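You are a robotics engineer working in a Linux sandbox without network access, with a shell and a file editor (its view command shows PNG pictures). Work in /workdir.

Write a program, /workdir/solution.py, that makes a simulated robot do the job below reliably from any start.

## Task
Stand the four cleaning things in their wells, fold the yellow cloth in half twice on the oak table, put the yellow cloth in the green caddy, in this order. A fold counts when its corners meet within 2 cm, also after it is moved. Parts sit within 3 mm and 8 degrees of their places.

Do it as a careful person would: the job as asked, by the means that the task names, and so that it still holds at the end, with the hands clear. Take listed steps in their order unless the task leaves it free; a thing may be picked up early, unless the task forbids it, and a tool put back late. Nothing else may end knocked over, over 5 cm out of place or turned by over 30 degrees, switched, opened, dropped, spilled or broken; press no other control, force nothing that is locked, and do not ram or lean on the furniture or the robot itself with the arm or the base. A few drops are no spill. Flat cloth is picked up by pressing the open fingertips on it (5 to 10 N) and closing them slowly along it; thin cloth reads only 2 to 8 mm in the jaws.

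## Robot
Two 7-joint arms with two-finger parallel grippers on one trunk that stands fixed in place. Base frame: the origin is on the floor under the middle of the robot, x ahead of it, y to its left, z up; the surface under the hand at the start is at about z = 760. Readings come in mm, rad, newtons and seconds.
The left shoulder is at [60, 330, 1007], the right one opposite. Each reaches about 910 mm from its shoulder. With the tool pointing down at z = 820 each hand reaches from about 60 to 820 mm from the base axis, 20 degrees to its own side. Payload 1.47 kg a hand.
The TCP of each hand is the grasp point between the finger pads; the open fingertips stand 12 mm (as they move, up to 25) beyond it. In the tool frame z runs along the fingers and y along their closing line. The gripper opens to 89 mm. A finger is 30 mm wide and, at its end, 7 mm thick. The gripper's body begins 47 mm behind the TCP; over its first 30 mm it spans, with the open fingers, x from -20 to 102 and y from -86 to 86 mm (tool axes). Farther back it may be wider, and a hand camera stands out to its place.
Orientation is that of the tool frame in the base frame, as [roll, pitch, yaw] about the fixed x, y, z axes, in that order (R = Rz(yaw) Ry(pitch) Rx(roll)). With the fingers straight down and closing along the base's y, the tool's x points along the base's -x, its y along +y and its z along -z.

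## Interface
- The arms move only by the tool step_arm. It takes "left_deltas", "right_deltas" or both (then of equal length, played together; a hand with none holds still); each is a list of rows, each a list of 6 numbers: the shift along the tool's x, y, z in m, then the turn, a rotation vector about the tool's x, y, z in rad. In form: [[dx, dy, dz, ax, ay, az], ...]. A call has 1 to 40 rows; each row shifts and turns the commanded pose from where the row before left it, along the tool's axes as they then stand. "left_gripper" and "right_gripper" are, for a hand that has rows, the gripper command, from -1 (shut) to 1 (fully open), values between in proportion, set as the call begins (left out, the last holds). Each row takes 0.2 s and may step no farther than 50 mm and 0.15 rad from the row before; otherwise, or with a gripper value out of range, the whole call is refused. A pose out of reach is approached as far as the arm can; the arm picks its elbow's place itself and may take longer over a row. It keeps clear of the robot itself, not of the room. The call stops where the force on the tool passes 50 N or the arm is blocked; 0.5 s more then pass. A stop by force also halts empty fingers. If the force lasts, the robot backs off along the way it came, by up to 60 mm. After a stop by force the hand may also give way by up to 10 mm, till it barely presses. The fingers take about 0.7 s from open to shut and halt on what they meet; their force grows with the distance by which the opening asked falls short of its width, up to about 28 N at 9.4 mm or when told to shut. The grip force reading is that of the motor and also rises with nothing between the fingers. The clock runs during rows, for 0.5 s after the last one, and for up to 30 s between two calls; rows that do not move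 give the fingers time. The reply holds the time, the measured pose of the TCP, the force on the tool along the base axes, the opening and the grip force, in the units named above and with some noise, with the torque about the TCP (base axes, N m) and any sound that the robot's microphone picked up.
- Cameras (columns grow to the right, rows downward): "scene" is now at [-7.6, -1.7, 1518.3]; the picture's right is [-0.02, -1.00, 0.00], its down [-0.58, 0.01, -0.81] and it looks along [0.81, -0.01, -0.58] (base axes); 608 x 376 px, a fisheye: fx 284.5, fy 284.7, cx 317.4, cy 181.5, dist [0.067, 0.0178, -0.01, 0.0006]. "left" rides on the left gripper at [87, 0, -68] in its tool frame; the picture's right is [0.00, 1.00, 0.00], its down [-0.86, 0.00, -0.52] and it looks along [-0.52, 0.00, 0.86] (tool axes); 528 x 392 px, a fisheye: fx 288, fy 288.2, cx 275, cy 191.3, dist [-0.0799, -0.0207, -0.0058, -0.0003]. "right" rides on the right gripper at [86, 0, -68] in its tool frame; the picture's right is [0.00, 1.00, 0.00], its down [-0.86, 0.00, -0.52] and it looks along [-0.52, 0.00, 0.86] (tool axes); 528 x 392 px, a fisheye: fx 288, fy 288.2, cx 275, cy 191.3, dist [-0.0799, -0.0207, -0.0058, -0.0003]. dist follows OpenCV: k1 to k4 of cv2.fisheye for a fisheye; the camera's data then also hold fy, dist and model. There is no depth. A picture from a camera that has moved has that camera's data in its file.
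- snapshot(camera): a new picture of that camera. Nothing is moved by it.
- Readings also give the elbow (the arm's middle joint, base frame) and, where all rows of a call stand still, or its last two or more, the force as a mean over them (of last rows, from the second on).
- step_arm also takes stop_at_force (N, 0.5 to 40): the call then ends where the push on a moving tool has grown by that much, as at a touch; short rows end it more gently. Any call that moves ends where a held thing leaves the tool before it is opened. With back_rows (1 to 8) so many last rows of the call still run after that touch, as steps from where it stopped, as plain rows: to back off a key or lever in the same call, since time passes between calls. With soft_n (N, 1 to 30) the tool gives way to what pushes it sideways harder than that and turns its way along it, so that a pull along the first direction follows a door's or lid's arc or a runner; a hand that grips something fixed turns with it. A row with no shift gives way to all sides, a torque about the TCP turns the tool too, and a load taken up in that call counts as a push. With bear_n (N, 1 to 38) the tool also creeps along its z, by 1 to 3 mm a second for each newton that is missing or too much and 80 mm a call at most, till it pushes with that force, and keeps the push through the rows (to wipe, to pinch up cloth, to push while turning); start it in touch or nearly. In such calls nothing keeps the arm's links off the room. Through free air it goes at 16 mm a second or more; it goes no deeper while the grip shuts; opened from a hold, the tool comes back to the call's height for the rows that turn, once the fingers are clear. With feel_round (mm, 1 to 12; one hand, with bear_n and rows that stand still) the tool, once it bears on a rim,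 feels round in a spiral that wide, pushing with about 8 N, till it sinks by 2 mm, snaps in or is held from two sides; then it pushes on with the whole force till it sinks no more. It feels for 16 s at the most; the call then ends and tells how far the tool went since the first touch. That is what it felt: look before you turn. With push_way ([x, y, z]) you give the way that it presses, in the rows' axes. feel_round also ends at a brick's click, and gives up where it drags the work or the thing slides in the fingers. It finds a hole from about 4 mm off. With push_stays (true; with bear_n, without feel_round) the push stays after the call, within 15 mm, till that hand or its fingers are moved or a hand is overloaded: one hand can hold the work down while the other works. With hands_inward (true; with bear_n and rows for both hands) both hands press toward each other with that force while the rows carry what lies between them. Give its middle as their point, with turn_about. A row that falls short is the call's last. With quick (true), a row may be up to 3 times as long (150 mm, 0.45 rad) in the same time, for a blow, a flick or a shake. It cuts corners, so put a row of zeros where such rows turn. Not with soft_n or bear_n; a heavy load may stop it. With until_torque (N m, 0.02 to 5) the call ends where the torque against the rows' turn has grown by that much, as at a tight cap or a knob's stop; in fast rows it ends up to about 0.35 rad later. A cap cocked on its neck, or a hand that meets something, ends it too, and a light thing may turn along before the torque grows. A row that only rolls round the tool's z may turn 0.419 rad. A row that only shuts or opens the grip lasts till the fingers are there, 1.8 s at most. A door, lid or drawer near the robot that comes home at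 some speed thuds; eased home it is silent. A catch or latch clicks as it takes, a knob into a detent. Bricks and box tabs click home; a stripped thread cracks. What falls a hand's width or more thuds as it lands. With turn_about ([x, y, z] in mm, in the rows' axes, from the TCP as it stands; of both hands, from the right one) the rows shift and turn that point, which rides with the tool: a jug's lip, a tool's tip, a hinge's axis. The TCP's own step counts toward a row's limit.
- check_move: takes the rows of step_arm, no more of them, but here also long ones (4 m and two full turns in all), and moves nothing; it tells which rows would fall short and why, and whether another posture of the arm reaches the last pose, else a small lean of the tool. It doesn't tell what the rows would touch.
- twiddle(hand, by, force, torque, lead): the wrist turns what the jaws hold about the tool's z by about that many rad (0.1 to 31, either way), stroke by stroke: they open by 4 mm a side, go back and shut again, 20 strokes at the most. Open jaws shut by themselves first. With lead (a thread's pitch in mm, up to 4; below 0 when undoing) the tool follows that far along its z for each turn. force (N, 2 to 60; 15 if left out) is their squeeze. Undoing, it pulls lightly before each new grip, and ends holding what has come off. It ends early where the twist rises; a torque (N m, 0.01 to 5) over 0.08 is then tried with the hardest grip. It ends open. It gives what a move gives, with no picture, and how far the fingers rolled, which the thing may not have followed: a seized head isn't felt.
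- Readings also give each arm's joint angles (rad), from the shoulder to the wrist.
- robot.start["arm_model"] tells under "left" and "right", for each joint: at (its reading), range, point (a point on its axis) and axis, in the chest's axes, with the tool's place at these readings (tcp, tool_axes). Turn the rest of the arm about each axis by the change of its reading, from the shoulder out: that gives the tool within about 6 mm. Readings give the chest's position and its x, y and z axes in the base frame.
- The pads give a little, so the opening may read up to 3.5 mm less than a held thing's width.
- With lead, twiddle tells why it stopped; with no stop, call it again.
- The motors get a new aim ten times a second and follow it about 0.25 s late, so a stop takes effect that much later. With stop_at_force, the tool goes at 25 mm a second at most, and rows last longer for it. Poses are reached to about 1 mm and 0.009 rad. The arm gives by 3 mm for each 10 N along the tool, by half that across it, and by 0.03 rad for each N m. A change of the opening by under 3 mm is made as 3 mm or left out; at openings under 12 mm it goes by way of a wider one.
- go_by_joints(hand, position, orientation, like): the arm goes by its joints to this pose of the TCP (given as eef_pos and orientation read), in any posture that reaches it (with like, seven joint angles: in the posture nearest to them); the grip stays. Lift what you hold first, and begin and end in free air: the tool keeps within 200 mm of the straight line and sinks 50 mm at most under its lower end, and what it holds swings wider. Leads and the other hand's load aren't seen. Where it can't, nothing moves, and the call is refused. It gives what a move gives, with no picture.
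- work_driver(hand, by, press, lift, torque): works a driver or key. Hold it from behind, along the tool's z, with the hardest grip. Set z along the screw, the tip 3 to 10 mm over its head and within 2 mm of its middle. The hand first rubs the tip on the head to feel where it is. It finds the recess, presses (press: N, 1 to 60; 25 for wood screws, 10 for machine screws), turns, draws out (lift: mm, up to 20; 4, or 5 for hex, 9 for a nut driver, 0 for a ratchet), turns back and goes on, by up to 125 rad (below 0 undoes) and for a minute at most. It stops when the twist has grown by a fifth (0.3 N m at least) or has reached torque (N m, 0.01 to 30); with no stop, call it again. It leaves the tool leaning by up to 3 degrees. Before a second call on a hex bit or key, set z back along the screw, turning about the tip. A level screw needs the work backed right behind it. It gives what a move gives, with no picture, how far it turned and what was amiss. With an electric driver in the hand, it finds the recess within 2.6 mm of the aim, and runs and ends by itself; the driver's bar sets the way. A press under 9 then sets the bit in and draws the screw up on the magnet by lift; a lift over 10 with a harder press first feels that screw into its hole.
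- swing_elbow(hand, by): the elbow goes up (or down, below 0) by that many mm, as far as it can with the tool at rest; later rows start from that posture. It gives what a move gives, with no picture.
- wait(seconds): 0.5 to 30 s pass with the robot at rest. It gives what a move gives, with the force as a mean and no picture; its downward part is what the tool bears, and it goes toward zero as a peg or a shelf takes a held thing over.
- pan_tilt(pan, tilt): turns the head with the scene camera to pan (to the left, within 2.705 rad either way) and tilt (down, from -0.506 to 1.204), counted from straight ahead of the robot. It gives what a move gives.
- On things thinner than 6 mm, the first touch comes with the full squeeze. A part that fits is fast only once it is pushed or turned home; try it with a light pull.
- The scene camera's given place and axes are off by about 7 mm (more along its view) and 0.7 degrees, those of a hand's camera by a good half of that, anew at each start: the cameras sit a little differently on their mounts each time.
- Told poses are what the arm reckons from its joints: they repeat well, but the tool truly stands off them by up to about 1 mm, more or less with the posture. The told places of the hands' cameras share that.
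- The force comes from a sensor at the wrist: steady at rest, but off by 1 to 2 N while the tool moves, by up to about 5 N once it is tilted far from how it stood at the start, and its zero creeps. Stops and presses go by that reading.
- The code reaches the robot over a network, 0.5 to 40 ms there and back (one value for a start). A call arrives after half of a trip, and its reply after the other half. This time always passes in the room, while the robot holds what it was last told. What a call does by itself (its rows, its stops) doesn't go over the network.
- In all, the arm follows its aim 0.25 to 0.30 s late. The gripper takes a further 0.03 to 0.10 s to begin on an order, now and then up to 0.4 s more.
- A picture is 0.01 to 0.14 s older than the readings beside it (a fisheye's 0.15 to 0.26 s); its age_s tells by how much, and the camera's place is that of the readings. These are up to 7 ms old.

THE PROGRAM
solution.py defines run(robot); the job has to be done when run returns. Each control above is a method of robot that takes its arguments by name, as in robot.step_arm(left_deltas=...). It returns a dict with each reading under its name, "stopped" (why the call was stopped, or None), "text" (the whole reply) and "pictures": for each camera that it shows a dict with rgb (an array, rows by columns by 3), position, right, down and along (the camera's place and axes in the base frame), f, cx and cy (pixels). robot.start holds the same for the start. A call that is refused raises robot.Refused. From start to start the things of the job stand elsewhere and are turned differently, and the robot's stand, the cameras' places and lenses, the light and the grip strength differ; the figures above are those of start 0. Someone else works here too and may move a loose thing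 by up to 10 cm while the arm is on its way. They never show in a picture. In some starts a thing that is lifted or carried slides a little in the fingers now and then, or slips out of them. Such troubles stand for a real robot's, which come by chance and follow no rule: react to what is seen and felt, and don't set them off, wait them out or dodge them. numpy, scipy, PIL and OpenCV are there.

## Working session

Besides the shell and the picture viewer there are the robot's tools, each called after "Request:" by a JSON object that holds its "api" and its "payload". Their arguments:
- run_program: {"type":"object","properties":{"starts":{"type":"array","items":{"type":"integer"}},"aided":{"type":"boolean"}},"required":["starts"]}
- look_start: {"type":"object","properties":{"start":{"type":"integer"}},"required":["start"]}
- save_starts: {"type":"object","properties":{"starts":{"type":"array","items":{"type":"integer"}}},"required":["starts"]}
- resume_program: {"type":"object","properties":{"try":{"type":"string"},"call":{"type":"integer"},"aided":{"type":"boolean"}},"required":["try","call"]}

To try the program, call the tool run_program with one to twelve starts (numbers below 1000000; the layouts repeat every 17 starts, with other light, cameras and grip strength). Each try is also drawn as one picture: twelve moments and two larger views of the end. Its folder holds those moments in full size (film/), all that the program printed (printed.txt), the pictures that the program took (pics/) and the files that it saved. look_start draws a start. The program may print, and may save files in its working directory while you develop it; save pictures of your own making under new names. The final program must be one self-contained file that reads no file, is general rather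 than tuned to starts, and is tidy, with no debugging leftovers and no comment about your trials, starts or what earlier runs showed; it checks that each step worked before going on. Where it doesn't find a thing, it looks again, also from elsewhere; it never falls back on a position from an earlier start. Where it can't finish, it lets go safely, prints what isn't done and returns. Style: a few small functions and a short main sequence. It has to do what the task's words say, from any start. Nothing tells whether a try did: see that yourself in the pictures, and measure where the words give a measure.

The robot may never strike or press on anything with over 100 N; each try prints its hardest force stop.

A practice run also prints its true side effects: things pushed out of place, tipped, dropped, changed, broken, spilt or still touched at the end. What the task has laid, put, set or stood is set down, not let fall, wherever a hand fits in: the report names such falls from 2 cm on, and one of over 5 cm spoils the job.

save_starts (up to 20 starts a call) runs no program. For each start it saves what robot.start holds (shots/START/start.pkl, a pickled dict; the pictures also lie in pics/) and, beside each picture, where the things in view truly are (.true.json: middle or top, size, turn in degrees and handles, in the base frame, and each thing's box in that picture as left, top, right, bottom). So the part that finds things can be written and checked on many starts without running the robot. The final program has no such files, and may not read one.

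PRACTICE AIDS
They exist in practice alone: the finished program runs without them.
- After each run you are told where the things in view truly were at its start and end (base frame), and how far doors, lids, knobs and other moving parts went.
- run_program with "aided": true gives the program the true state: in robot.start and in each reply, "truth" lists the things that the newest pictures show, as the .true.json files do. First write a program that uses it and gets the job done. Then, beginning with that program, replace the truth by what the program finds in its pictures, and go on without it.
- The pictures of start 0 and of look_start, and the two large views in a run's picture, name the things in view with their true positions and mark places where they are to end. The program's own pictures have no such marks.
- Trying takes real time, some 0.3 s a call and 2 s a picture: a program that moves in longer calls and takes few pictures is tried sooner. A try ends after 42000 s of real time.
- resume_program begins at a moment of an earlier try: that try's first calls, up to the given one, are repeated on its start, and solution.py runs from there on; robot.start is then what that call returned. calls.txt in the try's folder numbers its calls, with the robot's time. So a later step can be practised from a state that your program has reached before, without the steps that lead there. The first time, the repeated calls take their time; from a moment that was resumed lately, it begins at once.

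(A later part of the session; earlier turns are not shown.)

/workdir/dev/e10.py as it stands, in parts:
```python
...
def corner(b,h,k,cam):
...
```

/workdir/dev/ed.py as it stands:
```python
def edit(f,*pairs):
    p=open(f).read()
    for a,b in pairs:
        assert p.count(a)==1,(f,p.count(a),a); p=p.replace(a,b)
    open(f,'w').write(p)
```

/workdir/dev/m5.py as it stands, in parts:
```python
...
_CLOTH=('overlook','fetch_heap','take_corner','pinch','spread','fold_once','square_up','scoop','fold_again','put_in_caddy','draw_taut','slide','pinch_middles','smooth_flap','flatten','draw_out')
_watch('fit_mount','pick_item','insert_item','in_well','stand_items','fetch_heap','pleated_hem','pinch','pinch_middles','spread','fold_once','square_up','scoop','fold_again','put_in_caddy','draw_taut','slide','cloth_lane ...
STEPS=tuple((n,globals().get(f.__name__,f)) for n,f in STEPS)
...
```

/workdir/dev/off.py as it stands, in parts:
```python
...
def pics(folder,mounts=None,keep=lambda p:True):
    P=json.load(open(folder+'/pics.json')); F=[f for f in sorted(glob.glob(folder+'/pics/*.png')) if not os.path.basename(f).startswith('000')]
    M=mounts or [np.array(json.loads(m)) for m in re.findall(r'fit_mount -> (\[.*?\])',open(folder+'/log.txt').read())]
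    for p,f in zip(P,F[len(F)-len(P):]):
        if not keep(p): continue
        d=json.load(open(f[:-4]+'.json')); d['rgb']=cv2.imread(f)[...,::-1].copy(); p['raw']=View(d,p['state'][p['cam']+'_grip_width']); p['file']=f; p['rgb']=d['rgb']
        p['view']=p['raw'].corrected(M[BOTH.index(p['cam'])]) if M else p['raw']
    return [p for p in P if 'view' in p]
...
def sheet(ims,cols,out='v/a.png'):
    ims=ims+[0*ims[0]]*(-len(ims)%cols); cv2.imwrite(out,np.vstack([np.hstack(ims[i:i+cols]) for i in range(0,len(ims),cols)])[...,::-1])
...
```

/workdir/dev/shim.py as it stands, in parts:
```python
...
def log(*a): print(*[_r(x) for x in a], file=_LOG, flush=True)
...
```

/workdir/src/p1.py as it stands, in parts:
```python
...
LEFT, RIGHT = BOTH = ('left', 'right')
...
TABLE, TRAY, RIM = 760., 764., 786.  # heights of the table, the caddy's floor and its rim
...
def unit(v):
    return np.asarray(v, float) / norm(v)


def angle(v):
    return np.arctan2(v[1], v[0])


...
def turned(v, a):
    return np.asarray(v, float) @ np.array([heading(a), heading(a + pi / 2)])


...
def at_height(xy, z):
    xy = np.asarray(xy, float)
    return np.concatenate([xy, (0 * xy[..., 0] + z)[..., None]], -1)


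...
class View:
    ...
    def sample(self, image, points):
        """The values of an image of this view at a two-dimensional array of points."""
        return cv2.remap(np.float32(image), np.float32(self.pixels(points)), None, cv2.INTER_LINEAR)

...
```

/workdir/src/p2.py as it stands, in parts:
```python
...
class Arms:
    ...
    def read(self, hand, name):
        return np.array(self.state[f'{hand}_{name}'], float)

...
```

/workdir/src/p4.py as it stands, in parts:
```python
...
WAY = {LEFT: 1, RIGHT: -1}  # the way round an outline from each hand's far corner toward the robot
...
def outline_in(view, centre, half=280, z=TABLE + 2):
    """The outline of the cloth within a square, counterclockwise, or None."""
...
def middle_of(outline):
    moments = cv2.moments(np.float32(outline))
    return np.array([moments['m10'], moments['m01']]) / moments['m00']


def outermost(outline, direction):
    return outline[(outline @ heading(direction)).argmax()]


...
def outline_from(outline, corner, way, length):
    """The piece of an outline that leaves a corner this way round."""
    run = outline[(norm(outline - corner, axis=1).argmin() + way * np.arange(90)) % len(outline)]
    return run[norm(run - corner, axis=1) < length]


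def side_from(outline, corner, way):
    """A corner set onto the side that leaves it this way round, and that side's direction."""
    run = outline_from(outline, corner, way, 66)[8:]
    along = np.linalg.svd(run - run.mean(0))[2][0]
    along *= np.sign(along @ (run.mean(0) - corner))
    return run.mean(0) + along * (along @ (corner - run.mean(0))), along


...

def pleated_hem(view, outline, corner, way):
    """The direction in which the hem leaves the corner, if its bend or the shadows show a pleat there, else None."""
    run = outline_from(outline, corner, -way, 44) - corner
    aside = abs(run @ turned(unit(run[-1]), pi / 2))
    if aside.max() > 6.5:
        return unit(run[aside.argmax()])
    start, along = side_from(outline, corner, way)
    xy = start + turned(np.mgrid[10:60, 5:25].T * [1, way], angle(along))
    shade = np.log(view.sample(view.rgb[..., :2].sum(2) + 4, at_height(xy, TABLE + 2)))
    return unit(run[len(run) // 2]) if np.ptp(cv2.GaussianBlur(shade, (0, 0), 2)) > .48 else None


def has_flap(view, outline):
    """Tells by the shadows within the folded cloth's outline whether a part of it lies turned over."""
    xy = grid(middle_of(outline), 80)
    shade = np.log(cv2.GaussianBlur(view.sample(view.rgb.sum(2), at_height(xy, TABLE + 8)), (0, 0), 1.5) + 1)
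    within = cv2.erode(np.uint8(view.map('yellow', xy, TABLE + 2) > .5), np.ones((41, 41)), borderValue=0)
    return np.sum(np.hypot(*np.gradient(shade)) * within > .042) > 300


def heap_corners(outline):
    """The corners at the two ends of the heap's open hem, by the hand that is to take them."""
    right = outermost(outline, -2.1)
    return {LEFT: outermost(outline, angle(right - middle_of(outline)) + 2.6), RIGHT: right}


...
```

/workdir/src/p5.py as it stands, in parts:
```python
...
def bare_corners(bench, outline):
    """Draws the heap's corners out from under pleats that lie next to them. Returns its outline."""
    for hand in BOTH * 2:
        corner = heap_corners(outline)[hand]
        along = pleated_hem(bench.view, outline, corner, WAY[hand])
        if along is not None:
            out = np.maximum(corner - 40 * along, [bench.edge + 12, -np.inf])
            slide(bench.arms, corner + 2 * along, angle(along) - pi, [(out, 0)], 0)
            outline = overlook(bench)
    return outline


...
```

View /workdir/v/a.png

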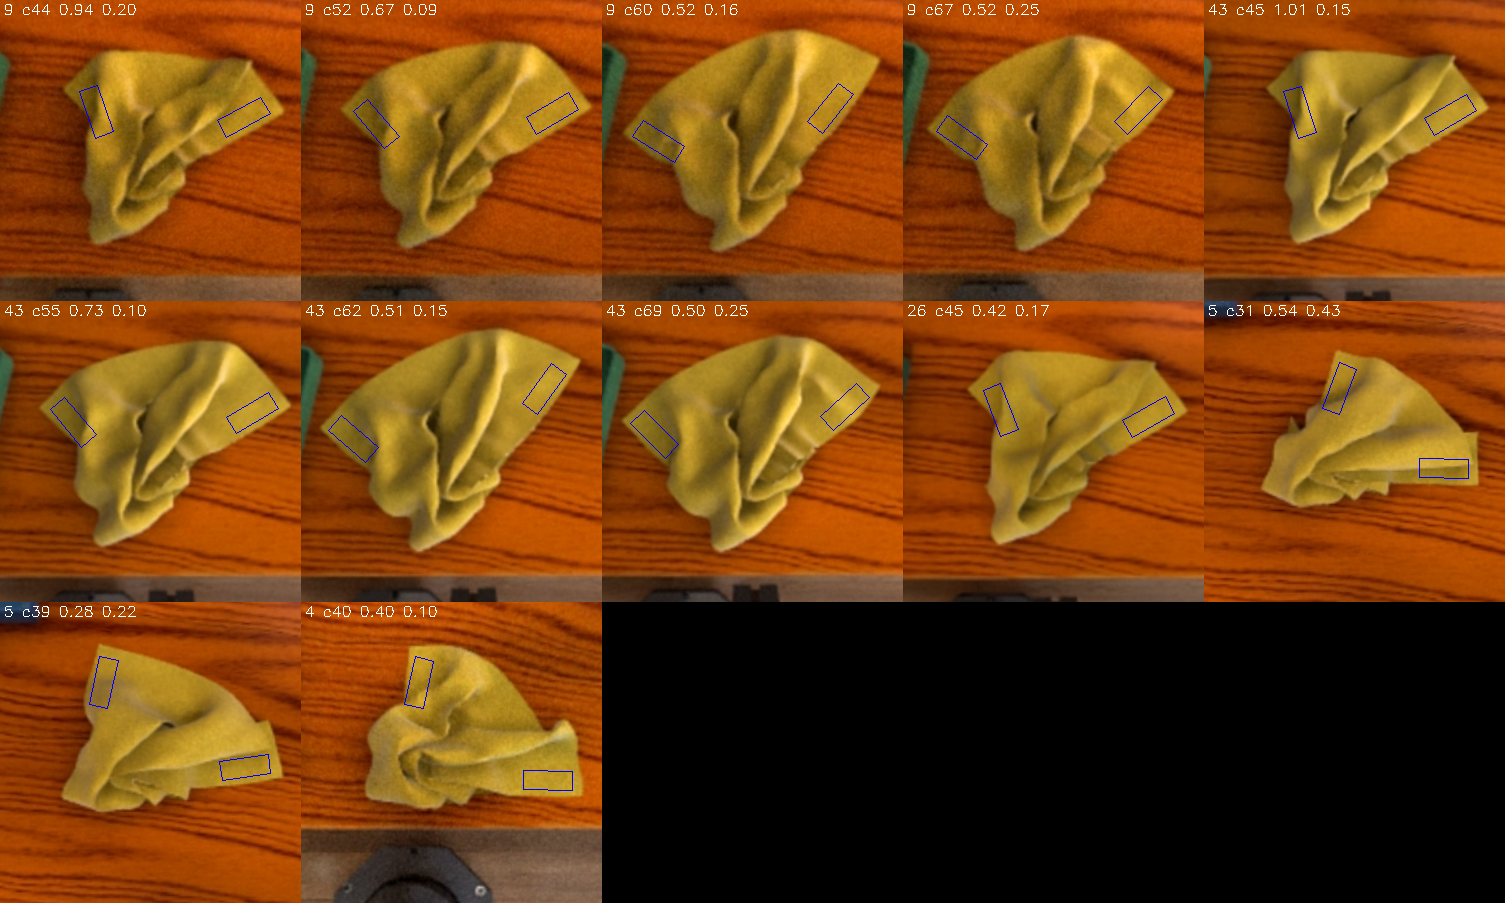

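```bash
cd /workdir; python - <<'E'
exec(open('dev/ed.py').read())
s=open('src/p4.py').read(); a=s.index('def pleated_hem'); b=s.index('def has_flap')
s=s[:a]+'''def bend_of(outline, corner, way, length):
    """How far the piece of outline that leaves a corner strays from straight, and its direction before it bends."""
    run = outline_from(outline, corner, way, length) - corner
    aside = abs(run @ turned(unit(run[-1]), pi / 2))
    return aside.max(), unit(run[max(aside.argmax(), 14)])


def is_pleated(view, outline, corner, way):
    """Tells by the bends of the hem and the side, and by the shadows, whether a pleat lies next to a corner."""
    start, along = side_from(outline, corner, way)
    xy = start + turned(np.mgrid[10:60, 5:25].T * [1, way], angle(along))
    shade = cv2.GaussianBlur(np.log(view.sample(view.rgb[..., :2].sum(2) + 4, at_height(xy, TABLE + 2))), (0, 0), 2)
    return np.ptp(shade) > .46 or max(bend_of(outline, corner, -way, 44)[0], bend_of(outline, corner, way, 54)[0]) > 6.5


'''+s[b:]
open('src/p4.py','w').write(s)
edit('src/p4.py',("    right = outermost(outline, -2.1)\n    return {LEFT: outermost(outline, angle(right - middle_of(outline)) + 2.6), RIGHT: right}",
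 "    middle = middle_of(outline)\n    right = outermost(outline, angle(outermost(outline, -2.1) - middle) - .4)\n    return {LEFT: outermost(outline, angle(right - middle) + 2.6), RIGHT: right}"))
edit('src/p5.py',("""        along = pleated_hem(bench.view, outline, corner, WAY[hand])
        if along is not None:
""","""        if is_pleated(bench.view, outline, corner, WAY[hand]):
            along = bend_of(outline, corner, -WAY[hand], 44)[1]
"""))
E
sed -i "s/pleated_hem/is_pleated/" dev/m4.py dev/m5.py
cat > dev/t54.py <<'E'
exec(open('/workdir/dev/off.py').read())
for r in sys.argv[1:]:
  for d in sorted(glob.glob(f'runs/{int(r):03d}_start*')):
    n=int(d.split('start')[1]); s=''
    for p in pics(d,keep=lambda p:'fetch_heap' in p['where'] or 'bare_corners' in p['where']):
        c=p['truth']['yellow cloth']; v=p['view']; m=np.array(c['centre'][:2]); o=outline_in(v,m); C=heap_corners(o); T=np.array(c['own_corners'])
        s+=' |'+' '.join('%d%s'%(norm(C[h]-T[i,:2]),'*%.1f'%angle(bend_of(o,C[h],-WAY[h],44)[1]) if is_pleated(v,o,C[h],WAY[h]) else '') for h,i in ((LEFT,3),(RIGHT,2)))
    if s: print(n,'L%d'%(n%17),s)
E
python dev/t54.py 55 57 59 | sort -t L -k2 -n
```

```text
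103 L1  |2 2 |2 2 |1 3 |1 3
104 L2  |4 4 |4 2 |3 2 |2 2
121 L2  |2 2 |3 3 |1 2 |1 2
21 L4  |1*-1.5 2 |3 3 |1 1
4 L4  |2*-1.5 2 |1 2 |2 4
107 L5  |3 1 |2*-1.8 2
22 L5  |3 1 |3*-1.7 2 |4 2
39 L5  |2 2*-0.1 |2*-1.9 1*0.1 |2 2
5 L5  |4 2 |3*-1.9 1 |4 1
109 L7  |3*-1.5 2*0.2 |3 2*0.4 |5 3*0.4 |3 2*0.2 |3 4
110 L8  |4*-1.6 2*0.2 |5 2*0.2 |3 2*0.6 |3 2*0.6 |4 2*0.4 |3 2
111 L9  |4*-0.7 5*0.8 |4*-0.7 1 |2*-0.8 3 |2*-0.8 2
26 L9  |5 3 |5 2 |4*-0.8 2 |5*-0.9 2
43 L9  |3*-0.7 4 |2*-0.7 2 |2*-0.8 2 |2*-0.8 2 |3*-0.8 3 |3*-0.8 2 |2*-0.9 7
9 L9  |5*-0.7 4*0.8 |4*-0.7 1*0.6 |3*-0.8 3 |3*-0.9 5 |3*-0.8 3 |2*-0.7 5 |3*-0.7 5
94 L9  |5 3 |2 2 |1*-0.8 2 |3*-0.7 3
112 L10  |2 2
113 L11  |5*-1.4 2*0.1 |3 1 |3 1
114 L12  |5 1 |5 1 |4 1 |3 1
114 L12  |5 1 |5 1 |4 2 |5 1
115 L13  |1*-1.7 1 |1*-1.6 1 |1 23*0.1 |1 2
132 L13  |1*-1.6 3 |1 1 |1 16*0.1 |0 2
116 L14  |1 2 |0 2 |0 3
116 L14  |1 2 |1 3 |0 4
133 L14  |2 3 |2 2 |1 2
118 L16  |1 1 |2 1 |1 1
```

```bash
cd /workdir; python - <<'E'
exec(open('/workdir/dev/off.py').read())
ims=[]
for r,n in ((57,112),(57,107),(57,115),(57,121),(57,132),(59,4),(59,21),(57,116)):
    P=pics(f'runs/{r:03d}_start{n}',keep=lambda p:p['where'][-1]=='leg')[-2:]
    for p in P:
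        im=p['rgb']*(150/max(30,np.percentile(p['rgb'][...,0],70))); im=np.uint8(np.clip(im,0,255))[70:320,75:475].copy()
        cv2.putText(im,f"{n} {p['cam']} {p['state'][p['cam']+'_grip_width']}",(3,14),0,.5,(255,255,255)); ims.append(im)
sheet(ims,4)
E
```

```text
(no output)
```

View /workdir/v/a.png

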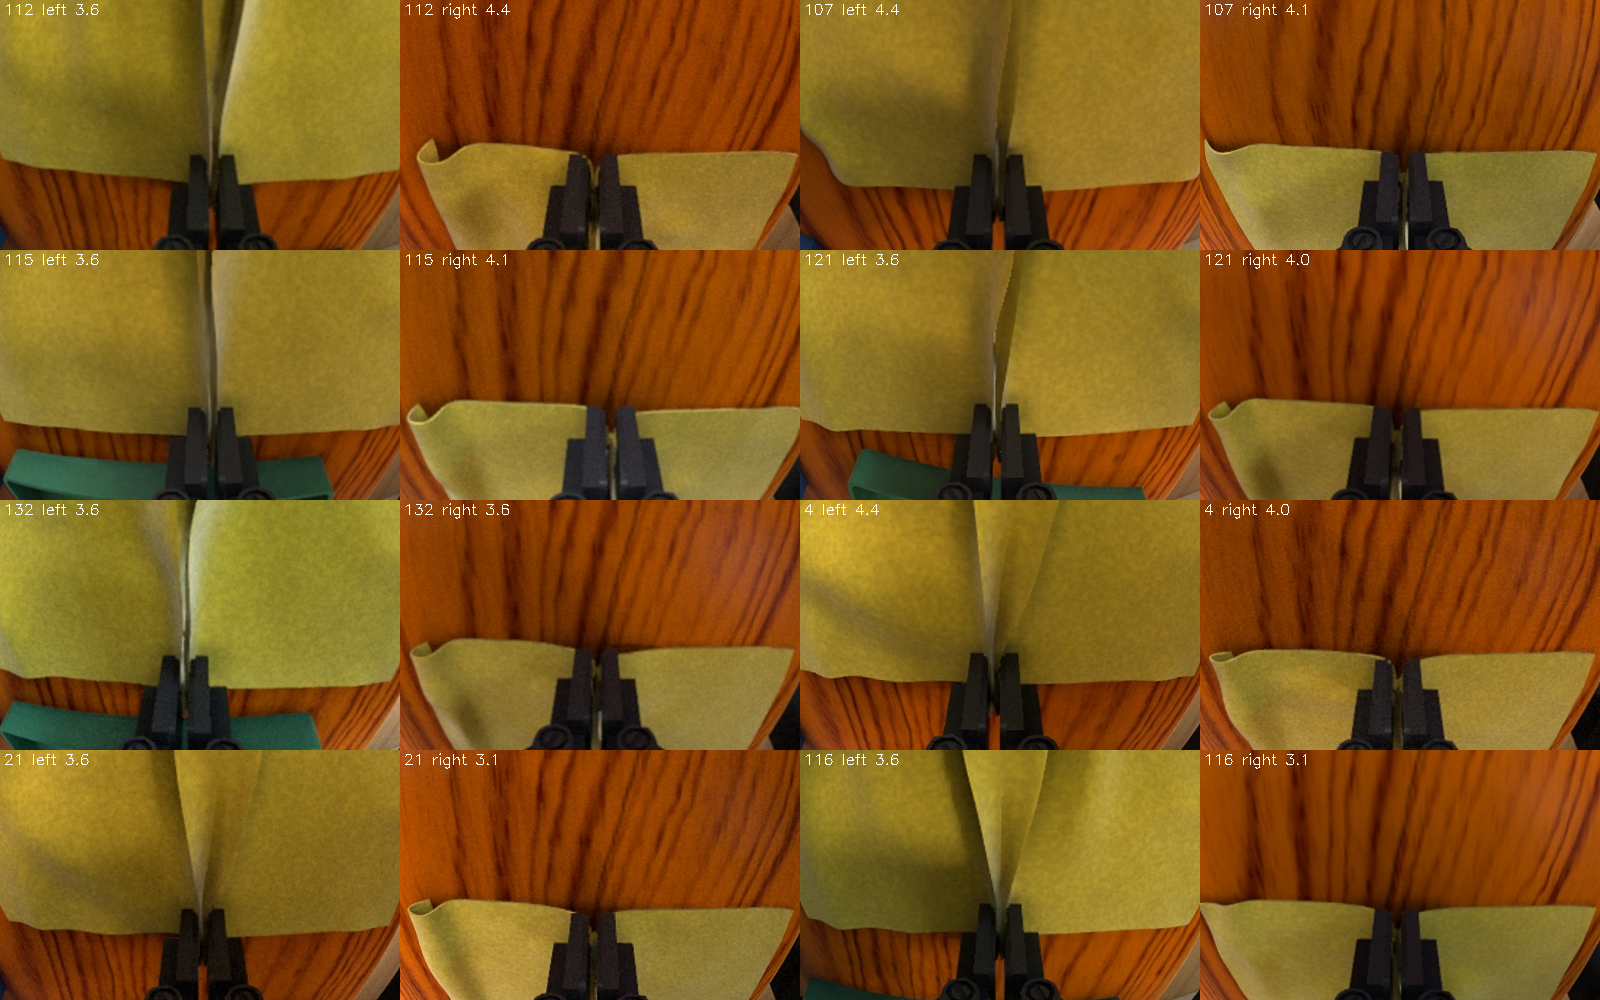

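```bash
cd /workdir && cat mk.sh && wc -l src/*.py && ls
```

```text
#!/bin/bash
# usage: mk.sh [dev main]
cd /workdir
if [ -z "$1" ]; then cat src/p?.py > solution.py; else cat src/p?.py dev/shim.py dev/$1.py > solution.py; fi
python -c "import ast;ast.parse(open('solution.py').read())" && wc -l solution.py
  345 src/p1.py
  141 src/p2.py
  272 src/p3.py
  107 src/p4.py
  397 src/p5.py
   37 src/p6.py
 1299 total
__pycache__
dev
lg.py
mk.sh
mkr.sh
mont.py
old
pics
runs
shots
solution.py
src
start0
summ.py
tops.py
v
v.sh
```

```bash
cd /workdir && cat src/p1.py src/p2.py
```

```text
"""Stand the cleaning things in their wells, fold the cloth twice and lay it in the caddy.

Lengths are in mm and angles in rad, in the robot's base frame. A hand pose is the vector
(x, y, z, yaw, lean x, lean y); at yaw 0 the hand's camera is on the side toward the robot.
"""
import contextlib
import copy
import itertools
from collections import namedtuple

import cv2
import numpy as np
from numpy import pi
from numpy.linalg import norm
from scipy.optimize import least_squares
from scipy.spatial.transform import Rotation

LEFT, RIGHT = BOTH = ('left', 'right')
SHOULDER = {LEFT: np.array([60., 330, 1007]), RIGHT: np.array([60., -330, 1007])}
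CAMERA = np.array([87., 0, -68])     # in the tool's axes
TIP = 24.5                           # the shut fingertips, beyond the TCP
TABLE, TRAY, RIM = 760., 764., 786.  # heights of the table, the caddy's floor and its rim
WELL_ROW = -94.4                     # along the caddy, from its middle

# grip: height of the grip; well: place across the caddy; profile: (height, radius);
# marks: (height, colours seen there), the first one on the top.
Item = namedtuple('Item', 'name grip well profile marks')
ITEMS = (
    Item('lens brush', 53, -77.2, ((0, 8.8), (1, 9), (40, 8.8), (60, 7), (72, 9.8), (80, 10.5), (87, 8.3), (90, 4.5)),
         ((88, 'dark'), (76, 'dark'), (40, 'red'), (25, 'red'), (10, 'red'))),
    Item('swab tube', 62, -36.4, ((0, 11.8), (1, 12), (74, 12), (75, 12.5), (86, 12.5), (88, 11.5)),
         ((88, 'orange'), (82, 'orange'), (68, 'white'), (40, 'white orange'), (7, 'white'))),
    Item('alcohol bottle', 56, 11.6, ((0, 13.7), (3, 15), (60, 15), (70, 9.5), (89, 9.5), (90, 9.2)),
         ((90, 'white'), (83, 'white'), (55, 'teal brown'), (30, 'teal brown'), (6, 'brown'))),
    Item('screen spray', 78, 66.4, ((0, 17.3), (2, 18), (84, 18), (92, 9.5), (114, 9.5), (116, 8.5)),
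         ((116, 'blue'), (106, 'blue'), (76, 'white'), (40, 'white blue'), (7, 'white'))),
)


class Failed(Exception):
    """A step did not work."""


# ---------------------------------------------------------------- geometry

def unit(v):
    return np.asarray(v, float) / norm(v)


def angle(v):
    return np.arctan2(v[1], v[0])


def heading(a):
    return np.stack([np.cos(a), np.sin(a)], -1)


def turned(v, a):
    return np.asarray(v, float) @ np.array([heading(a), heading(a + pi / 2)])


def wrap(a, low=-pi, period=2 * pi):
    return (a - low) % period + low


def at_height(xy, z):
    xy = np.asarray(xy, float)
    return np.concatenate([xy, (0 * xy[..., 0] + z)[..., None]], -1)


def grid(centre, half, step=1.):
    """The points of a square, indexed by x and y."""
    s = np.arange(-half, half + step / 2, step)
    return np.stack(np.meshgrid(centre[0] + s, centre[1] + s, indexing='ij'), -1)


def peak(score):
    return np.unravel_index(score.argmax(), score.shape)


# ---------------------------------------------------------------- seeing

def colour_masks(rgb):
    """Sorts pixels by their channels' ratios and by their brightness against the table's."""
    r, g, b = cv2.split(cv2.GaussianBlur(rgb, (0, 0), .8) + 2)
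    wood = (g < .58 * r) & (b < .36 * g)
    light = np.maximum(r, b) / (np.median(r[wood]) if wood.any() else 90)
    g, b = g / r, b / g
    return dict(
        wood=wood, red=(g < np.where(b > .6, .45, .3)) & (b > .3), orange=(g > .35) & (g < .7) & (b > .2) & (light > .65),
        brown=(g < np.where(b < .6, 1.1, .62)) & (light < .64),
        white=(g > .57) & (g < 1.15) & (b > .62) & (b < 1.25) & (light > .5),
        dark=(g > .55) & (g < 1.2) & (b > .6) & (light < .62) & (light > .06),
        blue=(g > .9) & (b > 1.25), teal=(g > 1.05) & (b > .8) & (b < 1.3),
        green=(g > 1.2) & (b < .9), yellow=(g > .64) & (g < 1.1) & (b < np.where(light > .62, .55, .42)))


class View:
    """A picture of a hand's camera with that camera's place."""

    def __init__(self, picture, opening):
        self.rgb = picture['rgb'].astype(np.float32)
        self.place = np.array(picture['position'], float)
        u, _, v = np.linalg.svd(np.column_stack([picture[k] for k in ('right', 'down', 'along')]))
        self.axes = u @ v
        self.focal = np.array([picture['f'], picture['fy']])
        self.centre = np.array([picture['cx'], picture['cy']])
        self.angles = np.linspace(0, 1.05, 500)
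        self.radii = self.angles * np.polyval([*picture['dist'][::-1], 1], self.angles ** 2)
        rows, columns = np.indices(self.rgb.shape[:2])
        below, aside = rows - self.centre[1] - 28, abs(columns - self.centre[0])
        fingers = (aside < 16 + 1.3 * opening + .6 * below) & ((aside > 1.1 * opening - 8) | (below > 70))
        self.clear = np.uint8(~((below > 0) & fingers | (below > 105)))
        self.masks = colour_masks(self.rgb)
        smooth = cv2.GaussianBlur(self.rgb, (0, 0), .6) + 4
        self.tone = np.dstack([smooth / smooth.sum(2, keepdims=True), .2 * np.log(smooth.sum(2))])

    def hide(self, points):
        """Leaves out what lies behind these points."""
        cv2.fillConvexPoly(self.clear, cv2.convexHull(np.int32(self.pixels(points).clip(-2000, 2000))), 0)

    def corrected(self, mount):
        """The view with the camera shifted and turned on its mount."""
        view = copy.copy(self)
        view.place = self.place + self.axes @ mount[:3]
        view.axes = self.axes @ Rotation.from_rotvec(mount[3:] / 300).as_matrix()
        return view

    def pixels(self, points):
        v = (points - self.place) @ self.axes
        r = np.hypot(v[..., 0], v[..., 1]) + 1e-9
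        bent = np.interp(np.arctan2(r, v[..., 2]), self.angles, self.radii, right=9)
        return v[..., :2] * (bent / r)[..., None] * self.focal + self.centre

    def on_table(self, pixels):
        w = (pixels - self.centre) / self.focal
        r = norm(w, axis=-1, keepdims=True) + 1e-9
        a = np.interp(r, self.radii, self.angles)
        ray = np.concatenate([w * np.sin(a) / r, np.cos(a)], -1) @ self.axes.T
        return self.place[:2] + ray[..., :2] * (TABLE - self.place[2]) / ray[..., 2:]

    def sample(self, image, points):
        """The values of an image of this view at a two-dimensional array of points."""
        return cv2.remap(np.float32(image), np.float32(self.pixels(points)), None, cv2.INTER_LINEAR)

    def colour(self, names):
        """The mask of the unhidden pixels that have one of the named colours."""
        return np.any([self.masks[name] for name in names.split()], 0) * self.clear

    def map(self, names, xy, z):
        """Where, of a grid of places at one height, the named colours are seen."""
        return self.sample(self.colour(names), at_height(xy, z))


def grain_matches(a, b, centre, half=200):
    """Pairs of pixels at which two views show the same grain of the table."""
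    xy = grid(centre, half)
    bare = a.map('wood', xy, TABLE) * b.map('wood', xy, TABLE)
    grain = [v.sample(v.rgb[..., :2].sum(2), at_height(xy, TABLE)) for v in (a, b)]
    grain = [cv2.GaussianBlur(g, (0, 0), 1) / (cv2.GaussianBlur(g, (0, 0), 8) + 5) for g in grain]
    pairs = []
    for i, j in itertools.product(range(40, 2 * half - 40, 24), repeat=2):
        patch = np.s_[i - 24:i + 25, j - 24:j + 25]
        if bare[patch].mean() > .93:
            score = cv2.matchTemplate(grain[1][i - 40:i + 41, j - 40:j + 41], grain[0][patch], cv2.TM_CCOEFF_NORMED)
            if score.max() > .7:
                pairs.append([a.pixels(at_height(xy[i, j], TABLE)),
                              b.pixels(at_height(xy[i, j] + peak(score) - 16, TABLE))])
    return np.reshape(pairs, (-1, 2, 2))


def fit_mount(views, centre):
    """The error of a camera's mount that makes its views agree on the table's grain."""
    matches = [(a, b, grain_matches(a, b, centre)) for a, b in itertools.combinations(views, 2)]

    def misfit(mount):
        apart = [a.corrected(mount).on_table(m[:, 0]) - b.corrected(mount).on_table(m[:, 1]) for a, b, m in matches]
        return np.concatenate([np.concatenate(apart).ravel(), mount / 4])
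    return least_squares(misfit, np.zeros(6), loss='soft_l1', f_scale=.7).x


def edge_strength(view, points, normals, weights, shifts):
    """For each shift of an outline, how strongly the picture changes across it."""
    points = points + at_height(shifts.reshape(-1, 1, 2), 0)
    inner, outer = (view.sample(view.rgb, points + at_height(side * normals, 0)) for side in (-.7, .7))
    change = np.sqrt(norm((inner - outer) * [.6, .8, 1.4], axis=2) + 4)
    return (change @ weights).reshape(shifts.shape[:-1])


def silhouette(view, item, foot):
    """Points and outward normals of the outline that an upright item shows to a view."""
    height, radius = np.transpose(item.profile)
    z = np.unique(np.r_[np.arange(0, height[-1], 2.), height])
    r, z = np.interp(z, height, radius), z + foot[2]
    scale = (view.place[2] - foot[2]) / (view.place[2] - z)
    middles, radii = (foot - view.place)[:2] * scale[:, None], r * scale
    around = heading(np.linspace(0, 2 * pi, 72, endpoint=False))
    rings = middles[:, None] + radii[:, None, None] * around
    ring, k = np.nonzero((norm(rings[:, :, None] - middles, axis=3) > radii - .02).all(2))
    return at_height(foot[:2] + r[ring, None] * around[k], z[ring]), around[k]


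def radius_of(item, height):
    return np.interp(height, *np.transpose(item.profile))


def width_of(item):
    return 2 * item.profile[1][1]


def likeness(view, item, xy, base):
    """For a grid of places, how well a view shows the item's colours there, set off from both sides."""
    toward = view.place[:2] - xy
    toward /= norm(toward, axis=2, keepdims=True) + 1e-9
    aside, marks = turned(toward, pi / 2), []
    for k, (z, names) in enumerate(item.marks):
        r = radius_of(item, z)
        front = xy + (k > 0) * r * toward
        on, *beside = (view.sample(view.tone, at_height(front + side * max(r + 7, 15) * aside, base + z))
                       for side in (0, 1, -1))
        contrast = norm(beside - on, axis=3).min(0)
        mark = view.map(names, front, base + z) * (contrast / .14).clip(0, 1)
        marks.append(.6 * mark + .4 * cv2.dilate(mark, None))
    ground = np.maximum(*(view.map('wood orange', xy + side * aside, base) for side in (26, -26)))
    return cv2.GaussianBlur(marks[0] ** .5 * np.mean(marks[1:], 0) ** 1.5 * (1 + np.maximum(ground, base > TABLE)) / 2, (0, 0), 1)


def fit_item(views, item, foot, up_to=120, half=8):
    """The foot of an upright item, refined on its outline up to a height."""
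    for shifts in (grid((0, 0), half, .8), grid((0, 0), 1.2, .1)):
        outlines = [silhouette(view, item, foot) for view in views]
        strength = sum(edge_strength(view, points, normals, points[:, 2] < foot[2] + up_to, shifts)
                       for view, (points, normals) in zip(views, outlines))
        foot = foot + at_height(shifts[peak(strength)], 0)
    return foot


def find_item(views, item, centre, half, caddy):
    """The foot of an item that stands on the table or in the tray within a square, or None."""
    xy = grid(centre, half, 2)
    base = np.where(caddy.covers(xy), TRAY, TABLE)
    scores = [likeness(view, item, xy, base) * ~caddy.on_foam(xy) for view in views]
    best = peak(np.sum(np.power(scores, 3), 0))
    seen = [view for view, score in zip(views, scores) if score[best] > .42]
    return fit_item(seen, item, at_height(xy[best], base[best])) if seen else None


def colour_bands(view, item, tcp, heights):
    """How the colour changes along the held item, for each of the heights at which it may be gripped."""
    z = item.profile[-1][0] - np.arange(4, 62)
    front = at_height(tcp[:2] + np.outer(radius_of(item, z), unit((view.place - tcp)[:2])), tcp[2] + z)
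    return np.diff(view.sample(cv2.blur(view.tone, (15, 3)), front - np.outer(heights, [0, 0, 1])[:, None]), axis=1)


def grip_height(view, item, tcp, bands):
    """The height at which the item is held now; it may have slid in the jaws since it showed these bands."""
    heights = item.grip + np.arange(-8, 42, .5)
    return heights[(bands * colour_bands(view, item, tcp, heights)).sum((1, 2)).argmax()]


def lying_parts(item, way):
    """Weights, on a grid around a lying item's grip, for its shape against its surroundings, its cap and its body."""
    length = item.profile[-1][0]
    z, aside = np.moveaxis(turned(grid((0, 0), 90, 2), -way) + [item.grip, 0], -1, 0)
    out = np.maximum(abs(aside) - radius_of(item, z), abs(z - length / 2) - length / 2)
    inside, around, cap, body = (np.float32(part / part.sum()) for part in (
        out < 0, (out > 1) & (out < 8), (out < -2) & (z > length - 14), (out < -2) & (z < 55)))
    return inside - around, cap, body


def find_fallen(views, item, centre, half, caddy):
    """Where within a square an item lies on its side, by its grip, and which way its top points; or None."""
    def share(masks, points):
        seen = sum(view.sample(view.clear, points) for view in views)
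        return sum(view.sample(mask * view.clear, points) for view, mask in zip(views, masks)) / np.maximum(seen, 1)
    things = [1 - (view.colour('green yellow') | view.masks['wood'] & ~view.masks['orange']) for view in views]
    dark, cap, body = ([view.colour(names) for view in views] for names in ('dark', item.marks[0][1], item.marks[3][1]))
    xy, ways, scores = grid(centre, half + 90, 2), np.arange(0, 2 * pi, .08), 0
    for base in (TRAY, RIM - 4):
        points = at_height(xy, base + width_of(item) / 2)
        images = share(things, points) - share(dark, points) * caddy.on_foam(xy), share(cap, points), share(body, points)
        fits = np.array([[cv2.matchTemplate(*pair, cv2.TM_CCORR) for pair in zip(images, lying_parts(item, way))] for way in ways])
        scores = np.maximum(scores, fits[:, 0] * (fits[:, 1] / .8).clip(0, 1) * (fits[:, 2] / .5).clip(0, 1))
    k, i, j = peak(scores)
    return (grid(centre, half, 2)[i, j], ways[k]) if scores[k, i, j] > .56 else None


class Caddy(namedtuple('Caddy', 'middle yaw')):
    """The caddy's place; its yaw points from the wells to the tray."""

    def point(self, along, across=0.):
        return self.middle + turned(np.stack(np.broadcast_arrays(along, across), -1), self.yaw)

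    def well(self, item):
        return self.point(WELL_ROW, item.well)

    def covers(self, xy):
        return (abs(turned(xy - self.middle, -self.yaw)) < [126, 96]).all(-1)

    def on_foam(self, xy):
        return self.covers(xy) & ((xy - self.middle) @ heading(self.yaw) < -66)

    def walls(self):
        s = np.linspace(-1, 1, 40)
        return np.concatenate([self.point(u, 94 * s) for u in (-124, -66, 124)] + [self.point(124 * s, v) for v in (-94, 94)])

    def outline(self):
        """Points and outward normals of the wells' mouths and of the foam around them."""
        around, s = heading(np.linspace(0, 2 * pi, 48, endpoint=False)), np.linspace(-.85, .85, 24)
        points = [self.well(item) + (width_of(item) / 2 + .5) * around for item in ITEMS]
        normals = [around] * len(ITEMS)
        for side in (-1, 1):
            points += [self.point(WELL_ROW + 28.4 * side, 92 * s), self.point(WELL_ROW + 28 * s, 92.4 * side)]
            normals += [heading(self.yaw + a + 0 * s) for a in (0, pi / 2)]
        return at_height(np.concatenate(points), RIM), np.concatenate(normals)


def fit_caddy(views, caddy, half):
    """The caddy's place, refined on the edges that the views show."""
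    for half, step in ((half, 1), (1.6, .2)):
        shifts, points = grid((0, 0), half, step), caddy.outline()[0]
        seen = [view.sample(cv2.erode(view.clear, np.ones((9, 9))), points[None])[0] for view in views]
        turns = [Caddy(caddy.point(WELL_ROW) - WELL_ROW * heading(yaw), yaw)
                 for yaw in caddy.yaw + np.arange(-4, 5) * step / 90]
        strength = np.array([sum(edge_strength(view, *c.outline(), weights, shifts)
                                 for view, weights in zip(views, seen)) for c in turns])
        k, i, j = peak(strength)
        caddy = Caddy(turns[k].middle + shifts[i, j], turns[k].yaw)
    return caddy


def find_caddy(views, centre, half, yaws=np.arange(0, 2 * pi, .05)):
    """The caddy with its middle within a square, or None. A part of it may be hidden."""
    xy, local = grid(centre, half + 172, 4), grid((0, 0), 172, 4)
    green, dark, yellow = (np.mean([v.map(c, xy, RIM) for v in views], 0) for c in ('green', 'dark', 'yellow'))
    foreign = np.mean([v.sample(v.clear, at_height(xy, RIM)) for v in views], 0) - green - dark - yellow
    scores = []
    for yaw in yaws:
        inside, foam = Caddy(0, yaw).covers(local), Caddy(0, yaw).on_foam(local)
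        parts = ((green, 2. * (inside & ~foam) - 1), (dark, .5 * foam), (foreign, -1. * inside))
        scores.append(sum(cv2.matchTemplate(seen, np.float32(part), cv2.TM_CCORR) for seen, part in parts))
    k, i, j = peak(np.array(scores))
    if scores[k][i, j] < 400:
        return None
    return fit_caddy(views, Caddy(grid(centre, half, 4)[i, j], yaws[k]), 11)


# ---------------------------------------------------------------- moving

def pose(point, yaw, lean=(0, 0)):
    return np.array([*point, yaw, *lean], float)


ACROSS = -1.5 * pi  # the yaw that closes along x with the camera on the right
PARKED = {LEFT: (pose((470, 130, 1000), ACROSS), [-.4, .2, .9, 1.8, -.1, 1.3, -1]),
          RIGHT: (pose((540, -560, 1000), -pi), [.3, .4, -.9, 1.6, .3, 1.3, -.6])}


def tool_axes(q):
    leaning = Rotation.from_rotvec([q[5], -q[4], 0]) * Rotation.from_rotvec([0, 0, q[3]])
    return leaning.as_matrix() @ np.diag([-1., 1, -1])


def pose_of(point, axes, near):
    """The pose with these tool axes, its yaw within half a turn of `near`."""
    lean = axes[:2, 2] / (norm(axes[:2, 2]) + 1e-12) * np.arccos(np.clip(-axes[2, 2], -1, 1))
    return pose(point, wrap(-angle(tool_axes(pose(point, 0, lean)).T @ axes[:, 0]), near - pi), lean)


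def raised(q, by):
    return q + [0, 0, by, 0, 0, 0]


def azimuth(hand, point):
    return angle(point[:2] - SHOULDER[hand][:2])


def stretch_of(hand, q):
    """How far the wrist is from the shoulder; the arm allows 645 mm."""
    z = tool_axes(q)[:, 2]
    wrist = q[:3] - 247 * z - SHOULDER[hand]
    return np.hypot(wrist @ z, norm(wrist - (wrist @ z) * z) - 76)


def reaching(hand, point, yaw, lean=(0, 0), part=(0, 0, 0), limit=625):
    """The pose that brings a part of the tool to a point, leaning outward if the arm needs it."""
    for extra in np.arange(0, 1, .02):
        q = pose(point, yaw, lean + extra * heading(azimuth(hand, point)))
        q[:3] -= tool_axes(q) @ part
        if stretch_of(hand, q) < limit:
            break
    return q


class Arms:
    """The robot with its newest readings. A goal is a dict of poses by hand."""

    def __init__(self, robot):
        self.robot, self.state = robot, robot.start
        self.mounts = {hand: np.zeros(6) for hand in BOTH}

    def read(self, hand, name):
        return np.array(self.state[f'{hand}_{name}'], float)

    def pose(self, hand):
        point = self.read(hand, 'eef_pos')
        roll = self.read(hand, 'joint angles')[6] * (1 if hand == LEFT else -1)
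        axes = Rotation.from_euler('xyz', self.read(hand, 'orientation')).as_matrix()
        return pose_of(point, axes, azimuth(hand, point) + roll - pi)

    def step(self, rows, opening=None, **options):
        """Plays rows, given by hand, and returns why they were stopped, or None."""
        for hand in rows:
            options[hand + '_deltas'] = np.array(rows[hand], float).tolist()
            if opening is not None:
                options[hand + '_gripper'] = float(np.clip(opening / 44.4 - 1, -1, 1))
        self.state = self.robot.step_arm(**options)
        return self.state['stopped']

    def stay(self, hands, count=1, **options):
        return self.step({hand: np.zeros((count, 6)) for hand in hands}, **options)

    def attempt(self, *goals, stride=45, **options):
        """Moves straight from goal to goal and returns why that was stopped, or None."""
        hands = list(goals[0])
        way = [np.array([self.pose(hand) for hand in hands])]
        for goal in goals:
            change = np.array([goal[hand] for hand in hands]) - way[-1]
            count = max(1, *norm(change[:, :3], axis=1) / stride, *norm(change[:, 3:], axis=1) / .125)
            way += list(np.linspace(way[-1], way[-1] + change, int(np.ceil(count)) + 1)[1:])
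        rows = np.array([[[*tool_axes(a).T @ (b - a)[:3] / 1000,
                           *Rotation.from_matrix(tool_axes(a).T @ tool_axes(b)).as_rotvec()]
                          for a, b in zip(before, after)] for before, after in zip(way, way[1:])])
        for first in range(0, len(rows), 40):
            if self.step(dict(zip(hands, rows[first:first + 40].swapaxes(0, 1))), **options):
                break
        return self.state['stopped']

    def move(self, *goals, **options):
        """Moves through the goals and makes sure of the last one."""
        for way in (goals, goals[-1:]):
            stopped = self.attempt(*way, **options)
            if stopped and 'left the tool' in stopped:
                stopped = self.attempt(*way, **options)
            if stopped:
                raise Failed(f'the arm was stopped ({stopped})')
            short = max(norm((self.pose(hand) - q)[:3]) for hand, q in goals[-1].items())
            if short < 12:
                return
        raise Failed('a place is out of reach')

    def lift(self, hands, by, **options):
        poses = {hand: raised(self.pose(hand), by) for hand in hands}
        self.move({hand: reaching(hand, q[:3], q[3], q[4:], limit=642) for hand, q in poses.items()}, **options)

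    def park(self, hand):
        """Takes a hand aside and gives its arm a posture that is far from the joints' ends."""
        q, joints = PARKED[hand]
        orientation = Rotation.from_matrix(tool_axes(q)).as_euler('xyz').tolist()
        with contextlib.suppress(Failed):
            self.move({hand: q})
        with contextlib.suppress(self.robot.Refused):
            self.state = self.robot.go_by_joints(hand=hand, position=q[:3].tolist(), orientation=orientation, like=joints)

    def look(self, hand):
        self.robot.wait(seconds=.5)
        picture = self.robot.snapshot(camera=hand)['pictures'][hand]
        return View(picture, self.read(hand, 'grip_width')).corrected(self.mounts[hand])


def viewpoint(hand, xy, z, yaw):
    """The pose whose camera looks nearly straight down from this place."""
    return reaching(hand, at_height(xy, z), yaw, -.4 * heading(yaw), CAMERA)


def survey(arms):
    """Looks over the table from four sides with each hand and calibrates the cameras on that."""
    views = {hand: [] for hand in BOTH}
    arms.lift(BOTH, 60, opening=0)
    for x, y, yaw in ((540, 260, -.5), (590, 230, -pi / 2), (620, 320, -pi), (590, 370, -1.45 * pi)):
        arms.move({LEFT: viewpoint(LEFT, (x, y), 1150, yaw), RIGHT: viewpoint(RIGHT, (x, y - 600), 1150, yaw)})
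        for hand in BOTH:
            views[hand].append(arms.look(hand))
    for hand in BOTH:
        arms.mounts[hand] = fit_mount(views[hand], (640, SHOULDER[hand][1] * .9))
    return [view.corrected(arms.mounts[hand]) for hand in BOTH for view in views[hand]]
```

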